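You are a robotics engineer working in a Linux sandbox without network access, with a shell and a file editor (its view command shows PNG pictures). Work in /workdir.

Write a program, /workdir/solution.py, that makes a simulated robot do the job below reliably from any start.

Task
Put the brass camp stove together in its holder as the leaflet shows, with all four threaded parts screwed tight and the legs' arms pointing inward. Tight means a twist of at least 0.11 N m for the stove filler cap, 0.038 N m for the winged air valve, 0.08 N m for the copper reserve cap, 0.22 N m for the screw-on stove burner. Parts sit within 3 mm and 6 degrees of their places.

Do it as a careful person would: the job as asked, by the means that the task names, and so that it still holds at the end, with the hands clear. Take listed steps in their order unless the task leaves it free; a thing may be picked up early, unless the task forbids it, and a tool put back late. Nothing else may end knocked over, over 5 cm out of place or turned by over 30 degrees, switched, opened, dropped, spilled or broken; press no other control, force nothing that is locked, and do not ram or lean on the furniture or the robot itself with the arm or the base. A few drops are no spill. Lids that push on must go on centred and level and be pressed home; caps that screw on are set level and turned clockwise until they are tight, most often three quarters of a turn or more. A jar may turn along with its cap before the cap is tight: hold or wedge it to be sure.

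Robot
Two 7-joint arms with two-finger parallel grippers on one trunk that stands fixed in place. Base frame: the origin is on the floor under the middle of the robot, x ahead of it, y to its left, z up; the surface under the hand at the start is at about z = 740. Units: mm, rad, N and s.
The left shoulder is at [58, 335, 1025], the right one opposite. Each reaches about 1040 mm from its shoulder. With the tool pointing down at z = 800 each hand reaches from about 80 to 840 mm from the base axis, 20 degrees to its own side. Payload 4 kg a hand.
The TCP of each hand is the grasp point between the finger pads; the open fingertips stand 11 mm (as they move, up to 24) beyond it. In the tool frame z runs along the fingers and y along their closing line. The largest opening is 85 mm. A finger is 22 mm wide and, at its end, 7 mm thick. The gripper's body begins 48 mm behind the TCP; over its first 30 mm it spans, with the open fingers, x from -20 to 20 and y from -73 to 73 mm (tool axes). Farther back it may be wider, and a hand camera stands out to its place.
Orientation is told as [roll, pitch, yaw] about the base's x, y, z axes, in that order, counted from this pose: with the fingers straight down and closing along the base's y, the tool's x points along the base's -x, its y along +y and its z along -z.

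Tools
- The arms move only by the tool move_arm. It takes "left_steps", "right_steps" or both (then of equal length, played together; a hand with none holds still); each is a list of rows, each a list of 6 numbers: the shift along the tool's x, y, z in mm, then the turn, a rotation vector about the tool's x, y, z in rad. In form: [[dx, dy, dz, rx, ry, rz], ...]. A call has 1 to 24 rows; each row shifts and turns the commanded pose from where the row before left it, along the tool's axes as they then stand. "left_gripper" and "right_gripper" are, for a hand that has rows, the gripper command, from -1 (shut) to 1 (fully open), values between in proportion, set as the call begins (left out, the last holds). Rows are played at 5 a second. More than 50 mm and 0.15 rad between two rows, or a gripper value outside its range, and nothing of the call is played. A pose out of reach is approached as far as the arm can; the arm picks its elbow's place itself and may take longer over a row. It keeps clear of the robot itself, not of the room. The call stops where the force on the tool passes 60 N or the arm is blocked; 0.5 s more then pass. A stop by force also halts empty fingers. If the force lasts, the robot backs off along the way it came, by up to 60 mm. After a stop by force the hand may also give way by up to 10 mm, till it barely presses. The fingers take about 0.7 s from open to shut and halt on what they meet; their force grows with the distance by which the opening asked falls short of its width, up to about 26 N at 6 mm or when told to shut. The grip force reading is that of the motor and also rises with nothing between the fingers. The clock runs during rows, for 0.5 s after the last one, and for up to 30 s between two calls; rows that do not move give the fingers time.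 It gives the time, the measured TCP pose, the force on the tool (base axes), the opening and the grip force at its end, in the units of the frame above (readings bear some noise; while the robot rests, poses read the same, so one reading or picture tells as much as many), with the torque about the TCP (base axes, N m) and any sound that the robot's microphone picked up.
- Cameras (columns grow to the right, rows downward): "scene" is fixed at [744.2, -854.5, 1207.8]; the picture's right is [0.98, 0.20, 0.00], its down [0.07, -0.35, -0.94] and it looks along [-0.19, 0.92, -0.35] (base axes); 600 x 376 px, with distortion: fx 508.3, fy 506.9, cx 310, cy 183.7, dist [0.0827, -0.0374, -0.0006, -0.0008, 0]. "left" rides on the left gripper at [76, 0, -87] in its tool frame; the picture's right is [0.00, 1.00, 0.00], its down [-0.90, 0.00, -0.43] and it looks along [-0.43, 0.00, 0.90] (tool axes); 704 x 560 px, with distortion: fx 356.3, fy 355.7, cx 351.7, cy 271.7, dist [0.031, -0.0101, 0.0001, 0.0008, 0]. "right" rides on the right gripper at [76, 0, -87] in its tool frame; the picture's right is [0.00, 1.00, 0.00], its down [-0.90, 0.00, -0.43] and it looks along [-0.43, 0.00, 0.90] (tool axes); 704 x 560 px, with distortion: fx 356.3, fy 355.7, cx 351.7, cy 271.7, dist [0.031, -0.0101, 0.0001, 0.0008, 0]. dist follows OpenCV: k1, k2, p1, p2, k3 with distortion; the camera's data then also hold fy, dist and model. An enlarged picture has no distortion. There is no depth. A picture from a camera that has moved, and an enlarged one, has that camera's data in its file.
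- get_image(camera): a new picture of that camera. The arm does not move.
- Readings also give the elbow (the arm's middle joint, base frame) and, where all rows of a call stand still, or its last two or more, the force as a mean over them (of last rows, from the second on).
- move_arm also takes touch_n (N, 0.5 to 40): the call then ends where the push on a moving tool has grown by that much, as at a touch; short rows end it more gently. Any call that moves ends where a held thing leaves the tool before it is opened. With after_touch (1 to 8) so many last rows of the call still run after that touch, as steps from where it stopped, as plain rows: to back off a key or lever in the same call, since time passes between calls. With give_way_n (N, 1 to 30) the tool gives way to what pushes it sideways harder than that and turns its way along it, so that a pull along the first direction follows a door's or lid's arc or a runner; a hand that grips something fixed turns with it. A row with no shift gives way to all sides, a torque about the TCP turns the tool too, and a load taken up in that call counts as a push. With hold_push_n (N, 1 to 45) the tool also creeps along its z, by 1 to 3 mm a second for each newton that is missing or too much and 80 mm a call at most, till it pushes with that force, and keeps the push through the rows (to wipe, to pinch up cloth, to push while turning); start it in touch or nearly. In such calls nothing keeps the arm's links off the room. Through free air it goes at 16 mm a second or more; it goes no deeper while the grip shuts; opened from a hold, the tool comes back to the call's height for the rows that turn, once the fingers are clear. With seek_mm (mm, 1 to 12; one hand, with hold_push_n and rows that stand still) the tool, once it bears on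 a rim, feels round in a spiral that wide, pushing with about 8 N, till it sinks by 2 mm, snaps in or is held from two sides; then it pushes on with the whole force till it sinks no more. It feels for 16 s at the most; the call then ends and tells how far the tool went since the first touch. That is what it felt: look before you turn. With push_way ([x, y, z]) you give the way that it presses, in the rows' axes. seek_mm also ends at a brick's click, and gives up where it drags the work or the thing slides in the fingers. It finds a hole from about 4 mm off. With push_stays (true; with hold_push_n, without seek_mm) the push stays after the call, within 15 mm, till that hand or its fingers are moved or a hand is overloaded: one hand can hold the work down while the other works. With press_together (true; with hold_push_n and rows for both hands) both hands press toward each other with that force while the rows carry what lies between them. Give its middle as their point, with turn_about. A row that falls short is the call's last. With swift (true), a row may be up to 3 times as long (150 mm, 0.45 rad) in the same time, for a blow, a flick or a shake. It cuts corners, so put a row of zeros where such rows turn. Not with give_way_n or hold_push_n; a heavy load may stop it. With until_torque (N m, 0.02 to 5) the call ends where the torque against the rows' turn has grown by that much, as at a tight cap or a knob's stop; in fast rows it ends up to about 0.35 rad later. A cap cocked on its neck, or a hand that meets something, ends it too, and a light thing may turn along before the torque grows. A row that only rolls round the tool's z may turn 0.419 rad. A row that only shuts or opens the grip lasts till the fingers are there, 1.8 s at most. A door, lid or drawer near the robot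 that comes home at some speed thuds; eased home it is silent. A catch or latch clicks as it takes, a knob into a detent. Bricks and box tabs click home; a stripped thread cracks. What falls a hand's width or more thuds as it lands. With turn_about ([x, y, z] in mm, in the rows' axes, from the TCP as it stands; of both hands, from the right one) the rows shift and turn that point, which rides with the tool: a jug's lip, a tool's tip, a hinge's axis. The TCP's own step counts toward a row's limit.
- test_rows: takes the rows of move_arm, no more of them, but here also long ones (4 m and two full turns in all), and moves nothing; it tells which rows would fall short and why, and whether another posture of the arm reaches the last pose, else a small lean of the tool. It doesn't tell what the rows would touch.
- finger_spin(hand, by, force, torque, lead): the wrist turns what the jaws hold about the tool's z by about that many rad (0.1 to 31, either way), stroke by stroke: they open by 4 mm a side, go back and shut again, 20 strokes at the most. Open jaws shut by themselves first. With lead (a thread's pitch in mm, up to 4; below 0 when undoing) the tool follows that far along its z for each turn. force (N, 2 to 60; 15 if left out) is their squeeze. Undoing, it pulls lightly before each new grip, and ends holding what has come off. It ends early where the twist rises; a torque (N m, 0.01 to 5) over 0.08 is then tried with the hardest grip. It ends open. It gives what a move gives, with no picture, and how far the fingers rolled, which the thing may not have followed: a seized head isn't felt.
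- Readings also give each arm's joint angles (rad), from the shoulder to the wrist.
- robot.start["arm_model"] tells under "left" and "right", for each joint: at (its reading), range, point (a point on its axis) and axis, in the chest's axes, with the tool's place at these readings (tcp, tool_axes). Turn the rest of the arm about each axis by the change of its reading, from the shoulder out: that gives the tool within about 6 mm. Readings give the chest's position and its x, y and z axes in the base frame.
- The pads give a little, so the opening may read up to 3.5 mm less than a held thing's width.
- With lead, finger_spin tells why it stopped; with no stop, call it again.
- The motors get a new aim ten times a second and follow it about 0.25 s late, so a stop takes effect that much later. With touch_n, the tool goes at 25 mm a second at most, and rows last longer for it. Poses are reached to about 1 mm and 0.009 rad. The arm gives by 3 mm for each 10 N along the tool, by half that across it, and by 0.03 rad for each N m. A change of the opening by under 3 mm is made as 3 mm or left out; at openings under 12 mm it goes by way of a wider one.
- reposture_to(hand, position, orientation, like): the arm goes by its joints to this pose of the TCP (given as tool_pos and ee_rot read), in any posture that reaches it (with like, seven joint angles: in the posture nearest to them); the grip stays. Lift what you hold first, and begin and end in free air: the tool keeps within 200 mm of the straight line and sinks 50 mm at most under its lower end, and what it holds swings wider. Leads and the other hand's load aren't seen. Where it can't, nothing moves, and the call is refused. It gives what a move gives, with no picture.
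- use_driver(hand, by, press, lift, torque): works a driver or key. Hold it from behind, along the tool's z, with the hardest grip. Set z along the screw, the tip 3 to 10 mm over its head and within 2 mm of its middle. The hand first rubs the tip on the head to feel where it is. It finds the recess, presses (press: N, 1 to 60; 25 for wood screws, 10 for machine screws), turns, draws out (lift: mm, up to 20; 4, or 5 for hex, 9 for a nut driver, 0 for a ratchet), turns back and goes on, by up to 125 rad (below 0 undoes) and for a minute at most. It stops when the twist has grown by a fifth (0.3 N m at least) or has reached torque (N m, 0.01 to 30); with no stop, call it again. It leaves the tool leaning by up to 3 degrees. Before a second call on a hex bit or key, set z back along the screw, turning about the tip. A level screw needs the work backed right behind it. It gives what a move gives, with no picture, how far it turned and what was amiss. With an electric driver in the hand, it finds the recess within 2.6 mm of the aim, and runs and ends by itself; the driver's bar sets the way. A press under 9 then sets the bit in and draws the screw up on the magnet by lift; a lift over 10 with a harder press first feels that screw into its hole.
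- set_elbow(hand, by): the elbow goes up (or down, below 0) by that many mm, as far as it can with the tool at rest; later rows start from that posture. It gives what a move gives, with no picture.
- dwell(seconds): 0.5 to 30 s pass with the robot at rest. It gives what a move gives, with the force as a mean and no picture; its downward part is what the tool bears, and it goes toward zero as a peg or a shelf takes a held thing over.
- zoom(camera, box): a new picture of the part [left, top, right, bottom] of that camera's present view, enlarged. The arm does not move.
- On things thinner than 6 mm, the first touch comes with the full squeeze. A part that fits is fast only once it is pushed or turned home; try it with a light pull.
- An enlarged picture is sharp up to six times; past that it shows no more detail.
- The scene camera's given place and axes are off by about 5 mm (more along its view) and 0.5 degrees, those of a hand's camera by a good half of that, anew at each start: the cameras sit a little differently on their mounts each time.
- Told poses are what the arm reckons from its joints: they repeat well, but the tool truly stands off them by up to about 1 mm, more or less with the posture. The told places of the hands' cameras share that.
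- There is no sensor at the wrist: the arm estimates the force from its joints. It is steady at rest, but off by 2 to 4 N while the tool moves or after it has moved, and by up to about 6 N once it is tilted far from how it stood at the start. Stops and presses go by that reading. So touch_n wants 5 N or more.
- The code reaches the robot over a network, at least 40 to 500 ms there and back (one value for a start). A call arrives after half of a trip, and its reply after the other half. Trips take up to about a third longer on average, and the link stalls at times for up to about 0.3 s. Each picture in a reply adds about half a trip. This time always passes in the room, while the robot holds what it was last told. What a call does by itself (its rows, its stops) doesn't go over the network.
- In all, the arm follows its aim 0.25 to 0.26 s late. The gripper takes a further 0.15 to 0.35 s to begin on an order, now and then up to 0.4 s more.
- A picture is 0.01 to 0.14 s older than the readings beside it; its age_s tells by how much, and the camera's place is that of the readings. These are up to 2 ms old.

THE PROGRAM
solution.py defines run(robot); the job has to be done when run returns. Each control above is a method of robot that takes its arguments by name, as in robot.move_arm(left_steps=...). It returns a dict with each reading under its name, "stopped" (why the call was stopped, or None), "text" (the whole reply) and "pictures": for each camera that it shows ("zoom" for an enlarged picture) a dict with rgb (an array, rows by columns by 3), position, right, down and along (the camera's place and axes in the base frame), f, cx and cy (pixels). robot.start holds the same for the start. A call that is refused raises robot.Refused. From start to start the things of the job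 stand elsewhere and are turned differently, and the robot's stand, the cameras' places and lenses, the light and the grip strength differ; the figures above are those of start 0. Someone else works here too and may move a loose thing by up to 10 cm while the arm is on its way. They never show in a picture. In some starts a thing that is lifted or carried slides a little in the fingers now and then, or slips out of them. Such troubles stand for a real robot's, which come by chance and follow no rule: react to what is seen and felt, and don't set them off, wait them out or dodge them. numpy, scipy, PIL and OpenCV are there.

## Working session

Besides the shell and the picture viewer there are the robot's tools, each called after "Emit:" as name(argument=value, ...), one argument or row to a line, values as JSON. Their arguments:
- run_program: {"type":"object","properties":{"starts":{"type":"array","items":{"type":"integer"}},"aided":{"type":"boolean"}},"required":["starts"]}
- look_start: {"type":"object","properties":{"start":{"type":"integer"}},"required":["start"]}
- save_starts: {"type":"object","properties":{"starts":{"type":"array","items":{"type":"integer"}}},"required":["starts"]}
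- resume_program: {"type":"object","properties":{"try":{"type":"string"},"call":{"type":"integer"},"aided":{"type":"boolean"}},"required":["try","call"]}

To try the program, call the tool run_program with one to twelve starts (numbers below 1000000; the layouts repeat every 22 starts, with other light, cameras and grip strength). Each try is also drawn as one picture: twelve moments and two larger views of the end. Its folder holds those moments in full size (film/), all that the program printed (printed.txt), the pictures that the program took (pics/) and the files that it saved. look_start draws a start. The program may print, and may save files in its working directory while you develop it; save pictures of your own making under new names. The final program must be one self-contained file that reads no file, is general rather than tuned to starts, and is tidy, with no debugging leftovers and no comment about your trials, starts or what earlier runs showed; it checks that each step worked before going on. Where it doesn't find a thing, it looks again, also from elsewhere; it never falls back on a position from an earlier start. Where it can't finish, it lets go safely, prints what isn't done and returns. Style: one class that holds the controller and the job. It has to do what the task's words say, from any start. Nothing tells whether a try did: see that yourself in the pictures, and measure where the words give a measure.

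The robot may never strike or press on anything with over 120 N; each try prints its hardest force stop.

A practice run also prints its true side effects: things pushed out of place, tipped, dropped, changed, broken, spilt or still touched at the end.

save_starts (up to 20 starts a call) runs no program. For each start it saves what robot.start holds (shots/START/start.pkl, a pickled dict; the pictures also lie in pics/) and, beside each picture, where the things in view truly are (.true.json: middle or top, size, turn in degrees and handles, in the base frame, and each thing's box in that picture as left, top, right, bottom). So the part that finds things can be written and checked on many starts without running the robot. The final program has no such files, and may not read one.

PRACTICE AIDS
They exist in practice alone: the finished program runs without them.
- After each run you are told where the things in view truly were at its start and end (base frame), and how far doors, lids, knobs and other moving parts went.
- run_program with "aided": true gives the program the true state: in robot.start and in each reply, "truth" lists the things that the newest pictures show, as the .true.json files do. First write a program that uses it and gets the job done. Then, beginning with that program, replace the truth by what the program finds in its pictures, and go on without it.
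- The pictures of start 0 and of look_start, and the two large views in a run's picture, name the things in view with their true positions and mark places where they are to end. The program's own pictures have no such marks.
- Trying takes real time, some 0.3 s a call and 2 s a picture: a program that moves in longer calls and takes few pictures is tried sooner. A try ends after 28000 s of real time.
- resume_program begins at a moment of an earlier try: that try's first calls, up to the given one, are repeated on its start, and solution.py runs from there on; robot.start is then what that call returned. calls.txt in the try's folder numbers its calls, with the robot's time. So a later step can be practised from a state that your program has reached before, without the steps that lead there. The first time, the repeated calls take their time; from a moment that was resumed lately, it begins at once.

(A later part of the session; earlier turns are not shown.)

```bash
cd /workdir; cat src/50_job.py
```

```text
# ---------------------------------------------------------------- the job

class StoveJob:
    """Works with one arm at a time and keeps track of where everything is.

    A step that goes wrong raises RuntimeError; the part is then looked for and tried again.
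    """

    def __init__(self, robot):
        self.robot, self.reply = robot, dict(robot.start)
        self.hand, self.still, self.held = "left", True, None
        self.lenses = {hand: robot.start["pictures"][hand] for hand in SIDES}
        self.mounts = {hand: np.eye(4) for hand in SIDES}
        self.offsets = {hand: np.zeros(3) for hand in SIDES}
        self.whites = {hand: np.zeros(3) for hand in SIDES}
        self.body, self.fixtures, self.marks = None, [], []
        self.parts = [Record(kind=kind, seat=kind.seats[ORDER[:i].count(kind)], pose=None, done=False)
                      for i, kind in enumerate(ORDER)]

    # ------------------------------------------------------------ moving

    def call(self, control, **arguments):
        try:
            self.reply.update(getattr(self.robot, control)(**arguments))
        except self.robot.Refused as refusal:
            raise RuntimeError(f"{control} was refused: {refusal}") from refusal
        self.still = control in ("dwell", "zoom")
        if self.held and self.opening() < self.held.width - 4.5:
            name, self.held.pose, self.held = self.held.kind.name, self.tool() @ self.held.in_hand, None
            raise RuntimeError(f"the {name} slipped out of the fingers")
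        return self.reply["stopped"]

    def tool(self):
        axes = Rotation.from_euler("xyz", self.reply[self.hand + "_ee_rot"]).as_matrix()
        return frame(self.reply[self.hand + "_tool_pos"] + self.offsets[self.hand], axes) @ POINTING_DOWN

    def opening(self):
        return float(np.clip(self.reply[self.hand + "_finger_gap"], 0, FULL_OPENING))

    def rows(self, rows, **options):
        return self.call("move_arm", **{self.hand + "_steps": np.array(rows, float).tolist()}, **options)

    def play(self, poses, step=48, **options):
        """Moves from where the tool is through the poses and tells why it stopped, if it did."""
        rows = []
        for start, goal in zip([self.tool(), *poses], poses):
            count = int(max(gap_between(start, goal) / step, np.linalg.norm(turn_between(start, goal)) / .145)) + 1
            way = between(start, goal, count)
            rows += [[*(np.linalg.inv(a) @ b)[:3, 3], *turn_between(a, b)] for a, b in zip(way, way[1:])]
        for first in range(0, len(rows), 24):
            if self.rows(rows[first:first + 24], **options):
                break
        return self.reply["stopped"]

    def settle(self, goal):
        """Takes out what is left between the tool and a pose that it has nearly reached."""
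        for _ in range(3):
            if gap_between(self.tool(), goal) < .3 and np.linalg.norm(turn_between(self.tool(), goal)) < .005:
                break
            self.play([goal], 5)

    def grip(self, opening):
        opening = min(opening, FULL_OPENING)
        if abs(opening - self.opening()) > 2:
            self.rows([np.zeros(6)], **{self.hand + "_gripper": 2 * opening / FULL_OPENING - 1})

    def obstacles(self, *but):
        solids = [*self.fixtures, *(placed(BODY.solids, self.body) if self.body is not None else [])]
        for part in self.parts:
            if part.pose is not None and not any(part is other for other in (self.held, *but)):
                solids += placed(part.kind.shape.solids, part.pose)
        return solids

    def balls(self):
        balls = hand_balls(self.opening())
        return np.vstack([balls, load_balls(self.held.kind, self.held.in_hand)]) if self.held else balls

    def travel(self, goal):
        """Goes to a pose in free air along a way that is clear of everything known."""
        for _ in range(3):
            way = route(self.hand, self.tool(), goal, self.balls(), self.obstacles())
            if way is None:
                raise RuntimeError("no clear way")
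            self.play(way)
            if gap_between(self.tool(), goal) < 6 and np.linalg.norm(turn_between(self.tool(), goal)) < .04:
                return
            self.unwind()
        raise RuntimeError("the arm did not get there")

    def unwind(self):
        """Brings an arm that fell short back into the posture that the routes are planned for."""
        self.play([raised(self.hand, self.tool(), 1080)])
        goal = parking(self.hand)
        self.call("reposture_to", hand=self.hand, position=goal[:3, 3].tolist(),
                  orientation=Rotation.from_matrix((goal @ POINTING_DOWN)[:3, :3]).as_euler("xyz").tolist(),
                  like=posture(self.hand, goal[None]).joints[0].tolist())

    def use(self, hand):
        """Parks the other arm and makes this one the working arm."""
        self.hand = next(other for other in SIDES if other != hand)
        if gap_between(self.tool(), parking(self.hand)) > 30:
            self.travel(parking(self.hand))
        self.hand = hand

    # ------------------------------------------------------------ looking

    def snap(self, box):
        if not self.still:
            self.call("dwell", seconds=.5)
        self.call("zoom", camera=self.hand, box=[int(round(v)) for v in box])
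        screen = placed(hand_solids(self.opening()), self.tool())
        view = make_view(self.reply["pictures"]["zoom"], screen, self.mounts[self.hand], self.offsets[self.hand])
        view.white, view.hand = self.whites[self.hand], self.hand
        return view

    def look(self, point, radius):
        """An enlarged picture of what lies within radius of the point."""
        lens, eye = self.lenses[self.hand], self.tool() @ CAMERA @ self.mounts[self.hand]
        p = apply(np.linalg.inv(eye), point)
        size = np.array(lens["rgb"].shape[1::-1])
        half = size * np.clip(radius * lens["f"] / max(p[2], 50) / size[1], 1 / 12, 1 / 2)
        corner = np.clip(p[:2] / max(p[2], 50) * lens["f"] + (lens["cx"], lens["cy"]) - half, 0, size - 2 * half)
        return self.snap([*corner, *(corner + 2 * half)])

    def look_round(self, points, radius, backs, count, but=(), lowest=0, twist=0.0):
        """Yields pictures of the points from several sides."""
        poses = standpoints(self.hand, points.mean(0), backs, self.balls(), self.obstacles(), lowest)
        for pose in pick_standpoints(self.hand, poses, self.tool(), points, self.obstacles(*but), count, twist):
            self.travel(pose)
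            yield self.look(points.mean(0), radius)

    def calibrate(self, hand):
        """Learns from the stove's body how this hand's camera sits and what grey looks like in it."""
        self.use(hand)
        points = apply(self.body, [(0, 0, 100), (30, 0, 80), (-30, 0, 80)])
        views = list(self.look_round(points, 105, (110, 170, 260), 4, lowest=925, twist=.8))
        body = self.body
        for _ in range(2):
            body, self.mounts[hand] = calibrate(views, body)
        return body

    def handiest(self, point):
        """The hand that gets at a point best; the working one keeps the turn unless the other is much better."""
        def ease(hand):
            return min(posture(hand, attitude(0, 0, point + Z * 60)[None]).span_room[0], .7) + .45 * (hand == self.hand)
        return max(SIDES, key=ease)

    def inspect(self, part, pose):
        """Looks closely at where a part should be and gives its pose, if it is there."""
        kind, middle = part.kind, apply(pose, part.kind.shape.middle)
        self.use(self.handiest(middle))
        points = middle + lattice((-.4, .4), (-.4, .4), [.2]) * kind.size
        views, others = [], self.obstacles(part)
        for view in self.look_round(points, kind.size + 22, (kind.size + 85, kind.size + 140), 3, [part]):
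            views.append(view)
            if len(views) > 1:
                found = closest_fit(kind, pose, views, others)
                if found.score > (.45 if len(views) < 3 else .27):
                    return found.pose
        return None

    def refit_body(self, views):
        """Follows the body, which can shift in its holder, with all that is mounted on it."""
        others = [s for part in self.parts if part.pose is not None for s in placed(
            part.kind.shape.solids, self.tool() @ part.in_hand if part is self.held else part.pose)]
        found = fit(BODY, self.body, views, (2, 2, 1, .15, .15, 2), (1.5, 1, .6, .4, .3), others)
        if found.share > .2 and found.count > 40:
            moved = found.pose @ np.linalg.inv(self.body)
            self.body = found.pose @ frame(axes=found.pose[:3, :3].T @ turned(Z, heading(found.pose[:3, 0]))[:3, :3])
            for part in self.parts:
                if part.done:
                    part.pose = moved @ part.pose
        return found

    def refit_held(self, view):
        """Measures how the held part sits between the fingers."""
        part, tool = self.held, self.tool()
        found = held_fit(part.kind, tool, part.in_hand, view)
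        if found.share > .25:
            part.in_hand = np.linalg.inv(tool) @ found.pose
        return found

    # ------------------------------------------------------------ handling

    def plan(self, part, detour):
        solids = self.obstacles(part)
        spots = free_spots(part.kind, self.body, np.array(self.marks), solids)
        starts = {hand: (self.tool(), 0) if hand == self.hand else (attitude(0, 0, part.pose[:3, 3] + Z * 100), 8)
                  for hand in SIDES}
        move = plan_move(part.kind, grounded(part.kind, part.pose, self.fixtures), self.body @ part.seat, spots,
                         solids, starts, detour)
        if move is None:
            raise RuntimeError(f"no way to take hold of the {part.kind.name}")
        return move

    def reach_for(self, part, tool, opening):
        """Brings the open fingers round a part, after a last look at it, and gives the corrected tool pose."""
        kind = part.kind
        self.grip(min(opening, self.opening()))
        self.travel(tool @ BACK)
        self.grip(opening)
        view = self.look(apply(part.pose, kind.shape.middle), kind.size + 14)
        found = fit(kind.shape, part.pose, [view], (2, 2, .6, .3, .3, 2 * (len(kind.rolls) < 7 or part.pose[2, 2] < .9)),
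                    (1.2, .8, .5, .3, .25), self.obstacles(part))
        if found.share < .25 or gap_between(found.pose, part.pose) > 4:
            raise RuntimeError(f"the {kind.name} is no longer where it was")
        tool, part.pose = found.pose @ np.linalg.inv(part.pose) @ tool, found.pose
        self.play([tool @ frame((0, 0, -30))], 10)
        self.play([tool], 4, touch_n=7)
        if gap_between(self.tool(), tool) > 3:
            self.play([tool @ BACK], 15)
            raise RuntimeError(f"the fingers met something on the way to the {kind.name}")
        self.settle(tool)
        return tool

    def pick(self, part, move):
        """Takes hold of a part and lifts it."""
        self.use(move.hand)
        part.pose = grounded(part.kind, part.pose, self.fixtures)
        tool = self.reach_for(part, move.tool, move.width + 2 * move.gap)
        tips = apply(tool, lattice((-11, 11), (-move.width / 2, move.width / 2), [fingertip(move.width)]))
        if move.width < 30 and (tips - ground(self.fixtures, tips))[:, 2].min() < 2 and part.pose[2, 2] < .9:
            if self.play([shifted(tool, -Z * 5)], .7, touch_n=5):
                self.play([shifted(self.tool(), Z * 1.2)])
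        self.grip(0)
        if not -4 < self.opening() - move.width < 2:
            self.let_go(move.width + 2 * move.gap)
            raise RuntimeError(f"the fingers did not close on the {part.kind.name} as they should")
        part.in_hand = squeezed(np.linalg.inv(move.end) @ move.place, np.linalg.inv(self.tool()) @ part.pose)
        part.width, self.held = move.width, part
        self.play([shifted(self.tool(), Z * 32)], 10)

    def let_go(self, opening):
        """Opens the fingers and draws them back."""
        if self.held:
            self.held.pose, self.held = self.tool() @ self.held.in_hand, None
        self.grip(opening)
        self.play([self.tool() @ BACK], 15)

    def holding(self, move, place):
        """The tool pose that brings the held part to a place, turned about its axis as the move had it."""
        tool = place @ np.linalg.inv(self.held.in_hand)
        if self.held.kind.thread or len(self.held.kind.rolls) > 2 or not move.goal.final:
            rolls = range(0, 360, 3) if self.held.kind.thread and move.goal.final else self.held.kind.rolls
            tools = [place @ turned(Z, roll) @ np.linalg.inv(self.held.in_hand) for roll in rolls]
            tool = min(tools, key=lambda each: np.linalg.norm(turn_between(each, move.end)))
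        return tool

    def put_aside(self, move):
        """Sets the held part down on the table, for a better grasp."""
        self.refit_held(self.look(apply(self.tool() @ self.held.in_hand, self.held.kind.shape.middle),
                                  self.held.kind.size + 12))
        tool = self.holding(move, move.place)
        self.travel(shifted(tool, Z * 25))
        self.play([shifted(tool, Z * 5)], 10, touch_n=7)
        self.play([shifted(tool, -Z * 4)], .8, touch_n=5)
        self.let_go(move.width + 2 * move.gap)

    def put_on(self, move):
        """Sets the held part on its seat."""
        part, kind = self.held, self.held.kind
        on_body = np.linalg.inv(self.body) @ move.place
        self.travel(shifted(self.holding(move, move.place), Z * move.goal.rise))
        middle = apply(self.tool() @ part.in_hand, kind.shape.middle)
        view = self.look((2 * middle + self.body[:3, 3] + Z * 66) / 3, 75)
        self.refit_held(view)
        self.refit_body([view])
        tool = self.holding(move, self.body @ on_body)
        above = shifted(tool, Z * (kind.mouth + 3 - on_body[2, 3]))
        self.play([above], 10, touch_n=7)
        self.settle(above)
        self.play([shifted(tool, -Z * 3)], 2 if move.goal.rise < 40 else 4, touch_n=5)
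        if self.tool()[2, 3] - tool[2, 3] > 1.5:
            self.rows(np.zeros((3, 6)), hold_push_n=8, seek_mm=3, push_way=(-self.tool()[2, :3]).tolist())
        self.let_go(move.width + 2 * move.gap)

    def wrist_twist(self):
        return self.reply[self.hand + "_joint angles"][6] * SIDES[self.hand]

    def twist(self, by, lead=0.0, pace=.25, **options):
        """Rolls the tool clockwise about its own axis; tells how far it got."""
        count, start = int(np.ceil(abs(by) / pace)), heading(self.tool()[:3, 0])
        self.rows([(0, 0, lead * by / count, 0, 0, by / count)] * count, **options)
        rolled = np.radians(start - heading(self.tool()[:3, 0]))
        return (rolled + .5) % (2 * np.pi) - .5

    def regrip(self, centre, opening, turn, period):
        """Opens, winds the wrist back by turn and as many periods as it can, and shuts again with a light push."""
        self.grip(opening)
        turn -= period * np.floor((self.wrist_twist() + turn + 2.4) / period)
        goal = attitude(heading(-self.tool()[:3, 0]) - np.degrees(turn), 0, centre)
        if abs(turn) > .2:
            self.twist(turn, pace=.4)
        self.play([goal], 5)
        self.grip(0)

    def feels_tight(self, steps, winged):
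        """Turns on by small steps and tells whether the twist at the wrist shows a tight thread."""
        twists = []
        for _ in range(steps):
            self.twist(.035 if winged else .07, pace=.04)
            twists.append(self.reply[self.hand + "_moment"][2])
            if winged and twists[-1] > .34:
                return True
        return not winged and np.mean(twists) > .16

    def screw(self, part):
        """Turns a part that sits on its thread clockwise and tells whether it got tight.

        The pads slip on a round cap well above the twist asked for. The valve is run down by the ends of
        its wing, where they slip too, and is then tightened by the wing's faces.
        """
        kind, width, winged = part.kind, part.kind.holds[0].width, part.kind is VALVE
        self.use(self.handiest(part.pose[:3, 3]))
        part.pose = frame(part.pose[:3, 3]) @ turned(Z, heading(part.pose[:3, 0]))
        above, lead = max(self.misfit(part)[1], 0), kind.thread.pitch / (2 * np.pi)
        centre = twisting_centre(self.hand, kind, part.pose, above, self.obstacles(part))
        yaws = heading(part.pose[:3, 1]) + np.array([0, 180]) if winged else ANY_ROLL
        tools = np.array([attitude(yaw, 0, centre) for yaw in yaws])
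        arm = posture(self.hand, tools)
        tool = tools[np.argmin(abs(arm.wrist_angles[:, 2] + 1.3) + effort(self.hand, tools, self.tool()) / 4)]
        centre = self.reach_for(part, tool, width + 10)[:3, 3]
        self.grip(0)
        self.rows([(0, 0, 1, 0, 0, 0)])
        rolled, surely_free, tight = 0, (above + (-1 if winged else .5)) / lead, False
        while not tight and rolled < above / lead + 16:
            here = centre - Z * min(rolled * lead + .7, above + .3)
            if self.wrist_twist() > 1.7:
                self.regrip(here, width + 10, 0, np.pi if winged else .1)
            stroke = min(2.4 - self.wrist_twist(), 1.25 if winged else 4.8)
            if rolled < surely_free:
                rolled += max(self.twist(min(stroke, max(surely_free - rolled, .5)), lead), .3)
            else:
                rolled += max(self.twist(stroke, lead, until_torque=.24), .3)
            flipped = self.opening() < width - 4
            if flipped and not winged:
                break
            if self.reply["stopped"] or flipped:
                if winged:
                    self.regrip(here, width + 10, 0 if flipped else 1.15, np.pi)
                tight = self.feels_tight(5 if not winged else 42 if flipped else 20, winged)
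                if winged and not tight:
                    self.regrip(here, width + 10, np.pi / 2, np.pi)
        part.pose = frame(part.pose[:3, 3] - Z * above) @ turned(Z, heading(self.tool()[:3, 0]))
        self.let_go(width + 10)
        return tight

    def misfit(self, part):
        """How far a part is from its seat: sideways and upward (mm), tilted and turned (degrees)."""
        off = np.linalg.inv(self.body @ part.seat) @ part.pose
        period = 360 / len(part.kind.rolls) if part.kind in (LEG, RING) else 1e-6
        return (np.linalg.norm(apply(off, part.kind.shape.middle)[:2]), off[2, 3], angle(off[:3, 2], Z),
                abs((heading(off[:3, 0]) + period / 2) % period - period / 2))

    def mount(self, part):
        """Brings one part onto its seat and tightens it, checking after every move."""
        kind, stood, tight = part.kind, 0, not part.kind.thread
        for _ in range(14):
            try:
                pose = self.inspect(part, part.pose)
                if pose is None:
                    raise LookupError("lost")
                part.pose = pose
                aside, above, tilt, turn = self.misfit(part)
                if aside < 2.6 and above < 2.5 + (kind.thread.run if kind.thread else 0) and tilt < 5 and turn < 5:
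                    if tight and (above < 1.2 or not kind.thread):
                        part.done = True
                        return
                    tight = self.screw(part)
                    continue
                move = self.plan(part, 18 * (1 + 2 * stood))
                self.pick(part, move)
                if move.goal.final:
                    self.put_on(move)
                else:
                    stood += move.place[2, 2] > .9
                    self.put_aside(move)
            except RuntimeError as setback:
                print(f"{kind.name}: {setback}")
                raise
```

```bash
cd /workdir; cat src/30_arm.py src/35_grasp.py
```

```text
# ---------------------------------------------------------------- the arms and hands

SIDES = {"left": 1, "right": -1}
UPPER_ARM, FOREARM, WRIST_TO_TCP = 420.8, 314.3, 309.5
POINTING_DOWN = frame(axes=np.diag([-1.0, 1, -1]))
CAMERA = frame((76, 0, -87), np.array([[0, -.9026, -.4305], [1, 0, 0], [0, -.4305, .9026]]))
FULL_OPENING = 85.3
ELBOW_SWING = .3
PAD_LENGTH = 37.5


def shoulder(hand):
    return np.array([60, 330 * SIDES[hand], 1024.7])


def attitude(yaw, pitch=0.0, at=(0, 0, 0)):
    return frame(at) @ turned(Z, yaw) @ turned(Y, pitch) @ POINTING_DOWN


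def fingertip(opening):
    """How far the fingertips stand beyond the TCP; the fingers swing on links."""
    return -32.6 + np.sqrt(57.15 ** 2 - (opening / 2 - 5.1) ** 2)


def zyz(axes):
    return (np.arctan2(axes[..., 1, 2], axes[..., 0, 2]), np.arccos(np.clip(axes[..., 2, 2], -1, 1)),
            np.arctan2(axes[..., 2, 1], -axes[..., 2, 0]))


def posture(hand, poses, swing=ELBOW_SWING):
    """The arm for a stack of tool poses, with its elbow up and swung outward."""
    side, root = SIDES[hand], shoulder(hand)
    wrist = poses[:, :3, 3] - WRIST_TO_TCP * poses[:, :3, 2]
    span = np.linalg.norm(wrist - root, axis=1, keepdims=True)
    out = unit(wrist - root)
    up = unit(Z - out * out[:, 2:])
    up = up * np.cos(swing) + np.cross(up, out) * side * np.sin(swing)
    bend = np.clip((UPPER_ARM ** 2 + span ** 2 - FOREARM ** 2) / (2 * UPPER_ARM * span), -1, 1)
    upper = bend * out + np.sqrt(1 - bend ** 2) * up
    elbow = root + UPPER_ARM * upper
    lower, hinge = unit(wrist - elbow), np.cross(up, out)
    forearm = np.stack([np.cross(hinge, lower), hinge, lower], -1)
    a1, a2, a3 = zyz(np.stack([np.cross(hinge, upper), hinge, upper], -1))
    a4 = np.arccos(np.clip((upper * lower).sum(1), -1, 1))
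    a5, a6, a7 = zyz(forearm.transpose(0, 2, 1) @ poses[:, :3, :3] * [-1, -1, 1])
    span = span[:, 0]
    slack = np.min([(731 - span) / 100, (span - 270) / 100, 2.9 - abs(a5), a6 - .2, 1.97 - a6, 2.92 - abs(a7),
                    (wrist[:, 0] - 150) / 100, (wrist[:, 1] * side + 220) / 100], axis=0)
    return Record(joints=np.c_[-side * a1, a2, side * a3, a4, side * a5, a6, side * a7], slack=slack,
                  span_room=(731 - span) / 100, wrist=wrist, elbow=elbow, forearm=forearm, wrist_angles=np.c_[a5, a6, a7])


def sweep(hand, start, goal, by_joints):
    """Tool poses from start to goal; by_joints, the wrist turns the way its joints' ranges allow."""
    ends = posture(hand, np.array([start, goal]))
    turn = np.linalg.norm(np.diff(ends.wrist_angles, axis=0) if by_joints else turn_between(start, goal))
    poses = between(start, goal, int(max(gap_between(start, goal) / 22, turn / .065)) + 1)
    if by_joints:
        wrists = np.zeros_like(poses)
        wrists[:, :3, 3] = np.linspace(*ends.wrist, len(poses))
        bends = Rotation.from_euler("ZYZ", np.linspace(*ends.wrist_angles, len(poses))).as_matrix()
        poses[:, :3, :3] = posture(hand, wrists).forearm @ bends * [-1, -1, 1]
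    return poses


def hand_solids(opening):
    """What of the hand its own camera sees, in the tool frame."""
    half, tip = opening / 2, fingertip(opening)
    solids = [box((-16, 16), (-40, 40), (-100, -51))]
    for side in (1, -1):
        links = [(half + 1, tip - 37), (6, -81), (62, -90), (half + 33, tip - 46), (half + 14, tip - 37)]
        solids += [box((-11.4, 11.4), (side * (half + .3), side * (half + 7.5)), (tip - PAD_LENGTH, tip + .6)),
                   box((-8, 8), (side * (half + 6), side * (half + 14)), (tip - PAD_LENGTH, tip - 5)),
                   prism(links, -20, 20, pose=frame(axes=np.c_[side * Y, Z, side * X]))]
    return solids


def hand_balls(opening):
    """Rows of centre and radius that fill the hand and wrist, in the tool frame."""
    half, tip = opening / 2, fingertip(opening)

    def grid(xs, ys, zs, radius):
        return [(x, y, z, radius) for x in xs for y in ys for z in zs]

    balls = grid([0], [0], range(-135, -330, -30), 50) + grid([0], (-20, 0, 20), (-75, -100), 25)
    balls += grid((55, 82), [0], [-102], 25) + grid([-42], (-10, 10), (-92, -110), 22)
    balls += grid([60], (-34, -12, 12, 34), [-153], 27)
    for side in (1, -1):
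        balls += grid(np.linspace(-11, 11, 5), side * (half + np.array([0, 7])), tip - np.array([0, 4, 9, 15]), 0)
        balls += grid((-7.5, 0, 7.5), [side * (half + 3.5)], tip - np.arange(19, 38, 5), 3.5)
        balls += grid((-4, 4), [side * (half + 9.5)], tip - np.arange(10, 38, 6), 4)
        for a, b in (((half + 9, tip - 45), (13, -81)), ((half + 25, tip - 50), (60, -82))):
            balls += [(x, side * y, z, 10) for x in (-11, 0, 11) for y, z in np.linspace(a, b, 5)]
    return np.array(balls)


def clearance(hand, poses, balls, solids, limit=25.0):
    """For each tool pose, the least room between the arm with its balls and the table or the solids."""
    arm = posture(hand, poses)
    forearm = arm.wrist[:, None] + np.linspace(.12, 1, 8)[:, None] * (arm.elbow - arm.wrist)[:, None]
    centres = np.concatenate([balls[:, :3] @ poses[:, :3, :3].transpose(0, 2, 1) + poses[:, None, :3, 3], forearm], 1)
    radii = np.r_[balls[:, 3], np.linspace(60, 95, 8)]
    room = np.minimum(centres[..., 2] - radii - TABLE, limit)
    low, high = centres.min(0) - radii[:, None] - limit, centres.max(0) + radii[:, None] + limit
    for s in solids:
        middle = apply(s.pose, Z * sum(s.z) / 2)
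        extent = np.abs(s.pose[:3, 2]) * (s.z[1] - s.z[0]) / 2 + s.radius * np.linalg.norm(s.pose[:3, :2], axis=1)
        near = ((low < middle + extent) & (high > middle - extent)).all(1)
        if near.any():
            room[:, near] = np.minimum(room[:, near], distance([s], centres[:, near]) - radii[near])
    return room.min(1)


def load_balls(kind, in_hand):
    points = kind.shape.points[::max(1, len(kind.shape.points) // 120)]
    return np.c_[apply(in_hand, points), np.zeros(len(points))]


def parking(hand):
    return attitude(60 * SIDES[hand], 0, (320, 440 * SIDES[hand], 1100))


def raised(hand, pose, height):
    """The pose lifted to this height and drawn back as far as the arm's reach demands."""
    pose = shifted(pose, Z * max(0, height - pose[2, 3]))
    out = pose[:3, 3] - WRIST_TO_TCP * pose[:3, 2] - shoulder(hand)
    over = np.linalg.norm(out[:2]) - np.sqrt(max(722 ** 2 - out[2] ** 2, 1))
    return shifted(pose, -unit(out * [1, 1, 0]) * max(over, 0))


def route(hand, start, goal, balls, solids):
    """Poses from start to goal that keep the arm in reach and clear of the solids, or None."""
    ends = np.array([start, goal])
    room = min(14, clearance(hand, ends, balls, solids).min() - .5)
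    slack = min(0, posture(hand, ends).slack.min() - .05)
    if clearance(hand, ends[1:], balls, solids)[0] < 0:
        return None
    ways = [[start, goal]] + [[start, raised(hand, start, height), raised(hand, goal, height), goal]
                              for height in (860, 920, 990, 1070)]
    ways += [[*way[:2], attitude(yaw, 0, (470, 150 * SIDES[hand], 1070)), *way[2:]]
             for way in ways[2::2] for yaw in (0, 90, 180, 270)]
    for way, by_joints in itertools.product(ways, (False, True)):
        legs = [sweep(hand, a, b, by_joints and np.linalg.norm(turn_between(a, b)) > .3)
                for a, b in zip(way, way[1:]) if not np.allclose(a, b)] or [ends]
        poses = np.concatenate(legs)
        arm = posture(hand, poses)
        if arm.slack.min() > slack and np.abs(np.diff(arm.wrist_angles, axis=0)).max() < .25 \
                and clearance(hand, poses, balls, solids).min() > room:
            return [pose for leg in legs for pose in (*leg[2:-1:2], leg[-1])]
    return None


def effort(hand, poses, start):
    """About how many seconds it takes to get to each pose."""
    turns = Rotation.from_matrix(start[:3, :3].T @ poses[:, :3, :3]).magnitude()
    winding = np.abs(posture(hand, poses).wrist_angles - posture(hand, start[None]).wrist_angles).max(1)
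    return np.max([np.linalg.norm(poses[:, :3, 3] - start[:3, 3], axis=1) / 150, turns / .5, winding / .5], axis=0)


def standpoints(hand, point, backs, balls, solids, lowest):
    """Free tool poses that point at the point from these distances."""
    leans = [np.eye(4)] + [turned(Z, at) @ turned(Y, tilt) @ turned(Z, -at)
                           for tilt in (20, 40) for at in range(0, 360, 45)]
    poses = np.array([frame(point) @ lean @ attitude(yaw) @ frame((0, 0, -back))
                      for lean in leans for yaw in range(0, 360, 30) for back in backs])
    poses = poses[(posture(hand, poses).slack > .15) & (poses[:, 2, 3] > lowest)]
    return poses[clearance(hand, poses, balls, solids) > 20] if len(poses) else poses


def pick_standpoints(hand, poses, start, points, solids, count, twist=0.0):
    """Some poses near each other that show the points from different sides; with twist, differently turned."""
    if not len(poses):
        return []
    eyes = (poses @ CAMERA)[:, :3, 3]
    sights = unit(eyes - points.mean(0))
    rays = np.repeat(eyes, len(points), 0)
    covered = hidden(solids, np.tile(points, (len(eyes), 1)), rays).reshape(len(eyes), -1).mean(1)
    cost = 30 * covered + 25 * np.maximum(.72 - sights[:, 2], 0) + np.linalg.norm(eyes - points.mean(0), axis=1) / 60
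    sights = np.c_[sights, twist * poses[:, :3, 0]]
    apart, chosen = np.full(len(poses), .85 + twist), []
    for _ in range(count):
        best = np.argmin(cost + effort(hand, poses, chosen[-1] if chosen else start) - 16 * apart)
        chosen.append(poses[best])
        apart = np.minimum(apart, np.linalg.norm(sights - sights[best], axis=1))
    return chosen


# ---------------------------------------------------------------- choosing grasps

BACK = frame((0, 0, -45))


def grips(kind, hold):
    """Tool poses in a part's frame that put the pads on this hold, their tilts and how poorly they hold."""
    tip, tools, tilts, costs = fingertip(hold.width), [], [], []
    offsets = lattice(spread(12, 3), [0], np.arange(-8.0, 32) - tip)
    line = np.outer(np.arange(*hold.band, .5) + .25 - np.mean(hold.band), Z)
    pads = lattice(spread(11, 2.2), np.array([-1, 1]) * (hold.width / 2 + 1.5), tip - np.arange(0, PAD_LENGTH, 2.5))
    room = np.vstack([pads, lattice(spread(18, 3), spread(30, 5), [-44])])
    for tilt in hold.tilts:
        lean = turned(Y, tilt) @ POINTING_DOWN
        x, _, z = (line @ lean[:3, :3] - offsets[:, None]).T
        inside = np.min([11 - abs(x), tip - z, z - tip + PAD_LENGTH], axis=0)
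        cover, firm = (np.clip(inside / margin, 0, 1).sum(0) / 2 for margin in (1.5, 4))
        good = np.flatnonzero(cover >= hold.cover)
        good = good[distance(kind.shape.solids, apply(hold.frames[0] @ lean, room + offsets[good, None])).min(1) > .9]
        poor = 6 * hold.cover / firm[good] + abs(offsets[good, 0]) / 5 + (offsets[good, 2] + tip + 8) / 12
        for at in hold.frames:
            tools += [at @ lean @ frame(offset) for offset in offsets[good]]
            tilts += [abs(tilt)] * len(good)
            costs += list(poor)
    return np.array(tools), np.array(tilts), np.array(costs)


def open_balls(width, gap):
    """The room that the fingers need to close on this width, from a gap at each side."""
    balls = hand_balls(width + 2 * gap)
    balls[:, 2] += fingertip(width) - fingertip(width + 2 * gap)
    balls[balls[:, 3] >= 10, 3] += 3
    return balls


def lean_costs(poses, tools, width, most):
    """For each grip on each pose of a part, the cost of the hand's lean; infinite if it meets the table."""
    up = poses[:, 2] @ tools
    lean = np.degrees(np.arccos(np.clip(-up[..., 2], -1, 1)))
    lowest = up[..., 3] + up[..., 2] * fingertip(width) - 11 * abs(up[..., 0]) - width / 2 * abs(up[..., 1])
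    return np.where((lean < most) & (lowest > TABLE + .7), (lean / 28) ** 3 + 30 * abs(up[..., 1]), np.inf)


def standing_costs(hand, tools, rise, balls, solids, start):
    """What speaks against each tool pose, which is reached from behind and from above; infinite if it fails."""
    costs = np.full(len(tools), np.inf)
    slack = np.min([posture(hand, poses).slack for poses in (tools, tools @ BACK, shifted(tools, Z * rise))], axis=0)
    index = np.flatnonzero(slack > .02)
    for poses, least in ((tools, .7), (tools @ BACK, 5), (shifted(tools, Z * rise), 2), (shifted(tools, Z * 4), 1.2)):
        if not len(index):
            return costs
        room = clearance(hand, poses[index], balls, solids, 5)
        index, room = index[room >= least], room[room >= least]
    if len(index):
        costs[index] = 14 / room + .4 / (slack[index] + .05) + effort(hand, tools[index], start) / 3
    return costs


def choose_grasp(hand, kind, pose, goal, solids, start, limit):
    """The best way for a hand to take a part to one of the goal's poses, if one costs less than the limit."""
    best = None
    if len(kind.rolls) > 6:
        pose = pose @ turned(Z, heading(-pose[2]))
    picks = np.array([pose @ turned(Z, roll) for roll in kind.rolls])
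    for hold, (gap, penalty) in itertools.product(goal.holds, ((6, 0), (3, 4))):
        tools, tilts, costs = hold.grips = hold.grips or grips(kind, hold)
        costs = costs + penalty + goal.per_tilt * tilts
        balls = open_balls(hold.width, gap)
        take = lean_costs(picks, tools, hold.width, 62)
        leave = lean_costs(goal.poses, tools, hold.width, goal.lean) + goal.costs
        bound = costs + take.min(1) + leave.min(1) + 9.5
        order = np.argsort(bound)
        for rows in np.array_split(order, np.cumsum(np.minimum(np.arange(1, len(order) / 8), 16)).astype(int)):
            if not len(rows) or bound[rows[0]] >= limit:
                break
            for table, other, poses, rise in ((take, leave, picks, 30), (leave, take, goal.poses, goal.rise)):
                table[rows] += np.where(table[rows] + (costs[rows] + other[rows].min(1))[:, None] < limit - 3, 0, np.inf)
                row, column = np.nonzero(np.isfinite(table[rows]))
                if len(row):
                    table[rows[row], column] += standing_costs(hand, poses[column] @ tools[rows[row]], rise, balls,
                                                               solids, start)
            for row in rows:
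                if costs[row] + take[row].min() + leave[row].min() < limit:
                    limit = costs[row] + take[row].min() + leave[row].min()
                    best = Record(cost=limit, hand=hand, width=hold.width, gap=gap, goal=goal,
                                  tool=picks[take[row].argmin()] @ tools[row],
                                  end=goal.poses[leave[row].argmin()] @ tools[row],
                                  place=goal.poses[leave[row].argmin()])
    return best


def seat_goal(kind, seat):
    """The poses in which a part may be let go on its seat."""
    lifts = [kind.thread.run] if kind.thread else np.unique(np.linspace(0, kind.drop, 4))
    rolls = ANY_ROLL if kind.thread else kind.rolls
    return Record(poses=np.array([seat @ frame((0, 0, lift)) @ turned(Z, roll) for lift in lifts for roll in rolls]),
                  costs=np.repeat(lifts, len(rolls)) / 2, rise=kind.mouth - kind.seats[0][2, 3] + 10 - lifts[0],
                  holds=kind.holds, lean=95, per_tilt=1.0, final=True)


def resting(kind, spot, way, rest):
    """The pose of a part that rests on a spot and points this way."""
    turn = turned(Z, way) @ turned(Y, rest[0]) @ turned(Z, rest[1]) @ frame(-kind.shape.middle)
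    return shifted(turn, spot - Z * apply(turn, kind.shape.points)[:, 2].min())


def stand_goal(kind, spots, cost):
    """The poses in which a part may be stood up on the way, for a better grasp."""
    ways = range(0, 360, 20)
    return Record(poses=np.array([resting(kind, spot, way, (0, 0)) for spot in spots for way in ways]),
                  costs=cost + np.repeat(np.arange(len(spots)), len(ways)) / 2, rise=25,
                  holds=kind.holds, lean=62, per_tilt=0.0, final=False)


def lay_goal(kind, place):
    """The poses in which a part may be laid down on the way, from where it can be stood up."""
    return Record(poses=np.array([place @ turned(Z, roll) for roll in kind.rolls]), costs=0, rise=25,
                  holds=kind.holds + kind.spare, lean=62, per_tilt=0.0, final=False)


def free_spots(kind, body, marks, solids, count=5):
    """Flat places among the marks on the table that have room round them and are well in reach."""
    spots = ground(solids, body[:3, 3] + lattice(spread(360, 12), spread(360, 12)))
    walls = spatial.ConvexHull(marks[:, :2]).equations
    spots = spots[((spots[:, :2] @ walls[:, :2].T + walls[:, 2]).max(1) < -12) & (distance(solids, spots + Z * 10) > 8)]
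    rim = np.array([turned(Z, at)[:3, 0] for at in range(0, 360, 24)])
    edge = ground(solids, (spots[:, None] + (kind.size + 3) * rim).reshape(-1, 3))[:, 2].reshape(len(spots), -1)
    spots = spots[(edge == spots[:, 2:]).all(1)]
    room = np.array([(distance(solids, spots[:, None] + (kind.size + out) * rim + Z * (10 + out / 3)) > 7).mean(1)
                     for out in (-kind.size / 2, 4, 16, 30, 50, 80, 120)])
    above = np.array([attitude(0, 0, spot + Z * 70) for spot in spots])
    reach = np.max([np.minimum(posture(hand, above).slack, .6) for hand in SIDES], axis=0)
    scores = 2 * room.sum(0) + 6 * reach - np.linalg.norm(spots - body[:3, 3], axis=1) / 200
    return spots[peaks(scores * (room[:2].min(0) == 1) * (reach > .1), spots, 60, count)]


def plan_move(kind, pose, seat, spots, solids, starts, detour):
    """The next move of a part: onto its seat, else stood up on a spot, else laid down there.

    starts holds each hand's tool pose and the cost of using that hand; detour is the cost of a further move.
    """
    def best_of(origin, goals):
        best = None
        for (goal, limit), (hand, (start, extra)) in itertools.product(goals, starts.items()):
            found = choose_grasp(hand, kind, origin, goal, solids, start, min(limit, best.cost if best else limit) - extra)
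            if found:
                best, found.cost = found, found.cost + extra
        return best

    final, standing = seat_goal(kind, seat), kind.stands and len(spots) > 0
    goals = [(final, 34), *([(stand_goal(kind, spots, detour), 200)] if standing else []), (final, 200)]
    best = best_of(pose, goals)
    lying_rest = min(kind.rests, key=lambda rest: abs(rest[0] - 90))
    for spot, way in itertools.product(spots[:3] if standing else [], (180, 130, 230)):
        limit = (best.cost if best else 250) - detour - 20
        if limit < 45:
            break
        place = resting(kind, spot, way, lying_rest)
        onward = best_of(place, [(goal, min(most, limit)) for goal, most in goals[1:]])
        laying = onward and best_of(pose, [(lay_goal(kind, place), limit + 20 - onward.cost)])
        if laying:
            return laying
    return best


def twisting_centre(hand, kind, pose, run, solids):
    """The lowest place of the upright tool on a screwed part at which it can turn all round down the run."""
    hold = kind.holds[0]
    for depth in np.arange(hold.band[0], hold.band[1] - hold.cover):
        centre = pose[:3, 3] + Z * (depth + fingertip(hold.width))
        tools = np.array([attitude(yaw, 0, centre - Z * run) for yaw in ANY_ROLL])
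        if clearance(hand, tools, open_balls(hold.width, 5), solids).min() > 2:
            return centre
    raise RuntimeError(f"no room to turn the {kind.name}")


def grounded(kind, pose, solids):
    """The pose of a part, set exactly on the top that it seems to rest on."""
    points = apply(pose, kind.shape.points)
    above = (points - ground(solids, points))[:, 2]
    above = above[above > -4].min(initial=9)
    return shifted(pose, -Z * above * (abs(above) < 2.5))
```

```bash
cd /workdir; cat src/40_vision.py
```

```text
# ---------------------------------------------------------------- finding shapes in pictures

def make_view(picture, screen=(), mount=np.eye(4), offset=np.zeros(3)):
    """A picture ready for measuring; screen holds the solids of the hand that took it."""
    u, _, v = np.linalg.svd(np.c_[picture["right"], picture["down"], picture["along"]])
    told = frame(picture["position"] + offset, u @ v)
    levels = [cv2.GaussianBlur(np.log(picture["rgb"].astype(np.float32) + 20), (0, 0), .6)]
    for _ in range(4):
        levels.append(cv2.pyrDown(levels[-1]))
    return Record(told=told, pose=told @ mount, levels=levels, maps={}, white=np.zeros(3), screen=screen,
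                  f=np.array([picture["f"], picture.get("fy", picture["f"])]),
                  centre=np.array([picture["cx"], picture["cy"]]), bend=picture.get("dist", (0, 0))[:2],
                  size=np.array(picture["rgb"].shape[1::-1]))


def project(view, points):
    p = (points - view.pose[:3, 3]) @ view.pose[:3, :3]
    flat = p[..., :2] / np.maximum(p[..., 2:], 1)
    r2 = np.minimum((flat * flat).sum(-1, keepdims=True), 2)
    return flat * (1 + view.bend[0] * r2 + view.bend[1] * r2 * r2) * view.f + view.centre


def shows(view, points, others=()):
    """Tells for each point whether it lies in the picture with nothing before it."""
    uv = project(view, points)
    seen = ((uv > 3) & (uv < view.size - 4)).all(1)
    if seen.any():
        seen[seen] = ~hidden([*view.screen, *others], points[seen], view.pose[:3, 3])
    return seen


def pixel_size(view, point):
    return max((point - view.pose[:3, 3]) @ view.pose[:3, 2], 50) / view.f[0]


def level_for(view, point, millimetres):
    return int(np.clip(np.log2(millimetres / pixel_size(view, point)) + .3, 0, 4))


def sample(image, uv):
    grid = uv.reshape(-1, uv.shape[-2], 2).astype(np.float32)
    values = cv2.remap(image, grid, None, cv2.INTER_LINEAR, borderMode=cv2.BORDER_REPLICATE)
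    return values.reshape(*uv.shape[:-1], -1)


def in_the_way(view, point, size, solids):
    """Those solids that stand near the line of sight to a thing of this size."""
    line = point + np.linspace(0, 1, 16)[:, None] * unit(view.pose[:3, 3] - point) * 240
    return [s for s in solids if distance([s], line).min() < size + 10]


def visible_outline(thing, pose, view, others):
    points, across = outline(thing, pose, view.pose[:3, 3])
    seen = shows(view, points + unit(view.pose[:3, 3] - points) * 2.5, others) if len(points) else []
    return points[seen], across[seen]


def edges_near(view, points, across, step):
    """Offsets and strengths of the picture's edges on short lines across the given edge points."""
    middle = points.mean(0)
    step = max(step, .75 * pixel_size(view, middle))
    level = level_for(view, middle, step)
    along = np.cross(unit(view.pose[:3, 3] - points), across)
    k = np.arange(-9, 10)
    uv = project(view, points)
    du, dv = (project(view, points + way * step) - uv for way in (across, along))
    grid = uv[:, None, None] + k[:, None, None] * du[:, None, None] + np.arange(-2, 3)[:, None] * dv[:, None, None]
    values = sample(view.levels[level], grid.reshape(len(points), -1, 2) / 2 ** level)
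    values = values.reshape(len(points), len(k), 5, 3).mean(2)
    slope = np.linalg.norm(values[:, 2:] - values[:, :-2], axis=-1)
    a, b, c = slope[:, 1:-3], slope[:, 2:-2], slope[:, 3:-1]
    rise = np.maximum(b - np.minimum(slope[:, :-4], slope[:, 4:]), 0) * ((b >= a) & (b > c))
    offsets = (k[3:-3] + np.clip(.5 * (a - c) / np.minimum(a - 2 * b + c, -1e-6), -.5, .5)) * step
    return offsets, rise ** 2 / (rise ** 2 + .06 ** 2), step


def fit(thing, pose, views, freedom, steps, others=(), axes=np.eye(3)):
    """Moves a shape until its edges lie on those in the pictures.

    freedom is how far it may be off: three shifts (mm) and three turns (degrees), in the given axes.
    The result tells the share of its edges that were found, and their surplus over those that were not.
    """
    stiff = (np.array(freedom, float) * np.repeat([1, np.pi / 180], 3) + 1e-5) ** -2
    size = np.linalg.norm(thing.points - thing.middle, axis=1).max()
    blocks = [in_the_way(view, apply(pose, thing.middle), size, others) for view in views]
    moved = np.zeros(6)
    for step in steps:
        middle = apply(pose, thing.middle)
        rows = []
        for view, block in zip(views, blocks):
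            points, across = visible_outline(thing, pose, view, block)
            if len(points) > 5:
                offsets, strengths, used = edges_near(view, points, across, step)
                rows.append(np.c_[across @ axes, np.cross(points - middle, across) @ axes,
                                  np.full(len(points), used), offsets, strengths])
        if not rows:
            return Record(pose=pose, share=0.0, surplus=0.0, count=0)
        rates, used, offsets, strengths = np.split(np.vstack(rows), [6, 7, 20], axis=1)
        change = np.zeros(6)
        for width in (2.4, 1.8, 1.4, 1.1, 1.0):
            pull = strengths * np.exp(-.5 * ((offsets - (rates @ change)[:, None]) / (width * used)) ** 2)
            total = pull.sum(1)
            weight = total / (total + .15) / (4 * used[:, 0] ** 2)
            aim = (pull * offsets).sum(1) / (total + 1e-9)
            change = np.linalg.solve(rates.T @ (rates * weight[:, None]) + np.diag(stiff),
                                     rates.T @ (weight * aim) - stiff * moved)
        moved += change
        turn = Rotation.from_rotvec(axes @ change[3:]).as_matrix()
        pose = frame(middle + axes @ change[:3], turn) @ frame(-middle) @ pose
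    found = pull.max(1)
    return Record(pose=pose, share=float(found.mean()), surplus=float((found - .4).sum()), count=len(found))


def edge_maps(view, level):
    """For eight directions, how much each pixel looks like an edge across that direction."""
    if level not in view.maps:
        gx, gy = (cv2.Sobel(view.levels[level], -1, *order) / 4 for order in ((1, 0), (0, 1)))
        xx, xy, yy = (gx * gx).sum(2), (gx * gy).sum(2), (gy * gy).sum(2)
        power = xx + yy + 1e-9
        maps = [((xx * c * c + 2 * xy * c * s + yy * s * s) / power) ** 4 * power / (power + .12 ** 2)
                for c, s in ((np.cos(at), np.sin(at)) for at in np.arange(8) * np.pi / 8)]
        view.maps[level] = np.pad(255 * np.array(maps), ((0, 0), (1, 1), (1, 1)), constant_values=50).astype(np.uint8)
    return view.maps[level]


def search(thing, poses, shifts, views, grain, others=(), keep=4):
    """Tries each pose with each shift and gives the best few; grain is the spacing of the shifts."""
    middle = apply(poses[0], thing.middle) + shifts.mean(0)
    size = np.linalg.norm(thing.points - thing.middle, axis=1).max()
    blocks = [in_the_way(view, middle, size, others) for view in views]
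    ranked = []
    for pose in poses:
        total, weight = np.zeros(len(shifts)), .3
        for view, block in zip(views, blocks):
            points, across = outline(thing, pose, view.pose[:3, 3])
            every = max(1, len(points) // 70)
            points, across = points[::every], across[::every]
            seen = shows(view, points + unit(view.pose[:3, 3] - points) * (2.5 + 2 * grain), block)
            if seen.sum() < 6:
                continue
            points, across = points[seen], across[seen]
            level = level_for(view, middle, grain * .7)
            maps = edge_maps(view, level)
            way = project(view, points + across) - project(view, points)
            bins = np.round(np.arctan2(way[:, 1], way[:, 0]) * 8 / np.pi).astype(int) % 8
            uv = np.clip(project(view, points + shifts[:, None]) / 2 ** level + 1.5, 0,
                         np.array(maps.shape[:0:-1]) - 1).astype(int)
            total += maps[bins, uv[..., 1], uv[..., 0]].sum(1) / 255 / len(seen)
            weight += seen.mean()
        ranked.append((total.max() / weight, shifted(pose, shifts[total.argmax()])))
    ranked.sort(key=lambda entry: -entry[0])
    return [Record(pose=pose, share=share) for share, pose in ranked[:keep]]


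def lattice(xs, ys, zs=(0,)):
    return np.array(list(itertools.product(xs, ys, zs)), float)


def spread(reach, step):
    return np.arange(-round(reach / step), round(reach / step) + 1) * step


def colours(view, points, millimetres):
    """Log colours at the points, with the camera's cast taken out."""
    level = level_for(view, points.mean(0), millimetres)
    uv = project(view, points) / 2 ** level
    rows = np.resize(uv, (-(-len(uv) // 500), 500, 2))
    return sample(view.levels[level], rows).reshape(-1, 3)[:len(uv)] - view.white


def greyest(logs):
    """The middle colour of the greyer half of these."""
    strength = np.linalg.norm(logs - logs.mean(1, keepdims=True), axis=1)
    return np.median(logs[strength <= np.median(strength)], axis=0)


def likeness(colour, logs):
    """How well log colours, counted from the table's grey, suit a material: from 0 to 1."""
    def above(value, limit, soft):
        return 1 / (1 + np.exp(np.clip((limit - value) / soft, -30, 30)))

    red, yellow, light = logs[:, 0] - logs[:, 1], logs[:, 1] - logs[:, 2], logs.mean(1)
    gold, warmth = yellow - 1.5 * red, red + yellow
    return {"brass": lambda: above(gold, .12, .025) * above(yellow, .25, .04),
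            "copper": lambda: above(-gold, .2, .03) * above(red, .2, .03),
            "black": lambda: above(-light, .45, .06) * above(-warmth, -.15, .04),
            "steel": lambda: above(-abs(gold), -.16, .025) * above(-warmth, -.55, .06),
            "wood": lambda: above(warmth, .22, .04) * above(-abs(gold), -.14, .025),
            "paper": lambda: above(light, .12, .04) * above(-warmth, -.18, .04)}[colour]()


def vote(colour, points, views, millimetres, others=()):
    """How well each point shows a material in those pictures that see it, and how many do."""
    total, count = np.zeros(len(points)), np.zeros(len(points))
    for view in views:
        seen = shows(view, points, others)
        if seen.any():
            total[seen] += likeness(colour, colours(view, points[seen], millimetres))
            count += seen
    return total, count


def tint(thing, colour, pose, views, others=()):
    """The share of a thing that shows its colour."""
    total, count = vote(colour, apply(pose, thing.core), views, 1, others)
    return total.sum() / (count.sum() + 3)


def peaks(scores, places, apart, count):
    """Indices of the best places that lie so far apart."""
    scores, found = scores.copy(), []
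    while len(found) < count and scores.max() > 0:
        found.append(scores.argmax())
        scores[np.linalg.norm(places - places[found[-1]], axis=1) < apart] = 0
    return found


def find_large(thing, colour, base, views, others=(), tries=5):
    """A thing that stands level with its origin at this height, anywhere before the robot."""
    xs, ys = np.arange(100, 1200, 10.0), np.arange(-650, 650, 10.0)
    places, maps = lattice(xs, ys), {}
    layers = np.round(thing.core[:, 2] / 25) * 25
    for layer in set(layers):
        points = places + Z * (base + layer)
        total, count = vote(colour, points, views, 6, others)
        maps[layer] = (total / (count + 1) * (distance(others, points) > 0)).reshape(len(xs), -1)
    scores = []
    for yaw in range(0, 360, 10):
        cells = np.round(apply(turned(Z, yaw), thing.core)[:, :2] / 10).astype(int)
        scores.append(sum(np.roll(maps[layer], -cell, (0, 1)) for layer, cell in zip(layers, cells)).ravel())
    found, scores = [], np.array(scores)
    for at in peaks(scores.max(0), places, 80, tries):
        poses = [frame(places[at] + Z * base) @ turned(Z, yaw) for yaw in range(0, 360, 6)]
        found += search(thing, poses, lattice(spread(66, 6), spread(66, 6)), views, 7, others, 3)
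    fits = [fit(thing, each.pose, views, (12, 12, 0, 0, 0, 6), (4, 3, 2, 1.5, 1.5), others) for each in found]
    for each in fits:
        each.score = each.share * each.count / (each.count + len(thing.edges) / 4) \
            * tint(thing, colour, each.pose, views, others) ** .5
    return sorted(fits, key=lambda each: -each.score)


def calibrate(views, body):
    """The body's pose and how a camera sits on its mount, from its pictures of the body from many sides."""
    marks = lattice((-60, 60), (-60, 60), (50, 90))
    fits = [fit(BODY, body, [view], (6, 6, 6, 1, 1, 2), (2.5, 1.8, 1.2, .8, .5, .4, .3)) for view in views]
    seen = [project(view, apply(found.pose, marks)) for view, found in zip(views, fits)]

    def unpack(x):
        mount = frame(x[3:6], Rotation.from_rotvec(x[6:] / 500).as_matrix())
        for view in views:
            view.pose = view.told @ mount
        return shifted(body, (*x[:2], 0)) @ turned(Z, x[2]), mount

    def misses(x):
        points = apply(unpack(x)[0], marks)
        return np.concatenate([x[3:] / 6] + [(project(view, points) - uv).ravel() * pixel_size(view, points[0])
                                             * found.share for view, found, uv in zip(views, fits, seen)])

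    return unpack(optimize.least_squares(misses, np.zeros(9), loss="soft_l1", f_scale=.5).x)


def lying(kind, rests, step):
    """Turns that tilt and roll a part as listed and point it every way, about step degrees apart."""
    turns = []
    for tilt, roll in rests:
        count = int(360 * np.sin(np.radians(tilt)) / step)
        ways = np.arange(count) * 360 / count if count else kind.looks
        turns += [turned(Z, way) @ turned(Y, tilt) @ turned(Z, roll) @ frame(-kind.shape.middle) for way in ways]
    return turns


def best_fits(kind, found, views, grain, others):
    """Fits a part from each of these finds; the fits that explain most come first."""
    freedom = [2 * grain] * 3 + [np.degrees(3 * grain / kind.size)] * 3
    fits = [fit(kind.shape, each.pose, views, freedom, grain * np.array([.6, .45, .3, .2, .15]), others)
            for each in found]
    for each in fits:
        each.tint = tint(kind.shape, kind.colour, each.pose, views, others)
        each.score = each.share * each.count / (each.count + len(kind.shape.edges) / 8) * min(1, .2 + 1.3 * each.tint)
    return sorted(fits, key=lambda each: -each.score)


def closest_fit(kind, pose, views, others):
    """The pose of a part in close pictures: as expected if that fits well, else any way it may lie there."""
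    found = best_fits(kind, [Record(pose=pose)], views, 2, others)
    shifts = lattice(spread(12, 2), spread(12, 2), spread(6, 2))
    middle = frame(apply(pose, kind.shape.middle))
    leaning = [(tilt, roll) for tilt in np.linspace(0, 180, 9)[1:-1] for roll in (kind.looks if kind is VALVE else [0])]
    for rests, step in ((kind.rests, np.clip(340 / kind.size, 5, 22)), (leaning, 22)):
        if found[0].score < .5:
            poses = [middle @ turn for turn in lying(kind, rests, step)]
            found += best_fits(kind, search(kind.shape, poses, shifts, views, 2, others, 5), views, 2, others)
            found.sort(key=lambda each: -each.score)
    return found[0]


def held_fit(kind, tool, in_hand, view):
    """The pose of a part between the fingers, where it can only slide and turn along the pads."""
    return fit(kind.shape, tool @ in_hand, [view], (1, .3, 2, .3, 3, 1), (1.2, .8, .5, .3, .25), axes=tool[:3, :3])


def squeezed(planned, actual):
    """A part's pose in the hand once the pads have centred it as planned; along the pads it stays as it was."""
    off = np.linalg.inv(planned) @ actual
    planned = planned @ turned(Z, heading(off[:3, 0] + np.cross(off[:3, 1], Z)))
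    off = actual @ np.linalg.inv(planned)
    return frame(off[:3, 3] * [1, 0, 1]) @ turned(Y, np.degrees(turn_between(np.eye(4), off)[1])) @ planned


def ground(solids, places):
    """The places, set down on the highest wide top under each."""
    places = np.c_[places[:, :2], np.full(len(places), TABLE)]
    for s in solids:
        if s.radius > 100 and s.pose[2, 2] > .99:
            top = s.pose[2, 3] + s.z[1]
            places[(distance([s], places * [1, 1, 0] + Z * (top - .5)) < 0) & (places[:, 2] < top), 2] = top
    return places


def hunt(kind, rests, views, middle, reach, others):
    """The likeliest poses of a part that rests in one of these ways within reach of a place."""
    grain, found = 3, []
    turns = lying(kind, rests, np.clip(400 / kind.size, 6, 24))
    turns = [shifted(turn, -Z * apply(turn, kind.shape.points)[:, 2].min()) for turn in turns]
    marks = apply(turns[0], kind.shape.core[:8])
    for block in ground(others, middle + lattice(spread(reach, 63), spread(reach, 63))):
        places = ground(others, block + lattice(spread(30, grain), spread(30, grain)))
        points = (places[:, None] + marks).reshape(-1, 3)
        seeing = [view for view in views if shows(view, points[::61]).mean() > .3]
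        total, count = (v.reshape(len(places), -1).sum(1) for v in vote(kind.colour, points, seeing, 2))
        free = distance(others, places + Z * apply(turns[0], kind.shape.middle)[2]) > 2
        places = places[free & (total > .25 * count + 1)]
        if len(places):
            shifts = np.vstack([places, places + Z * 9]) - block
            found += search(kind.shape, [shifted(turn, block) for turn in turns], shifts, seeing, grain, others, 3)
    return best_fits(kind, sorted(found, key=lambda each: -each.share)[:14], views, grain, others)
```

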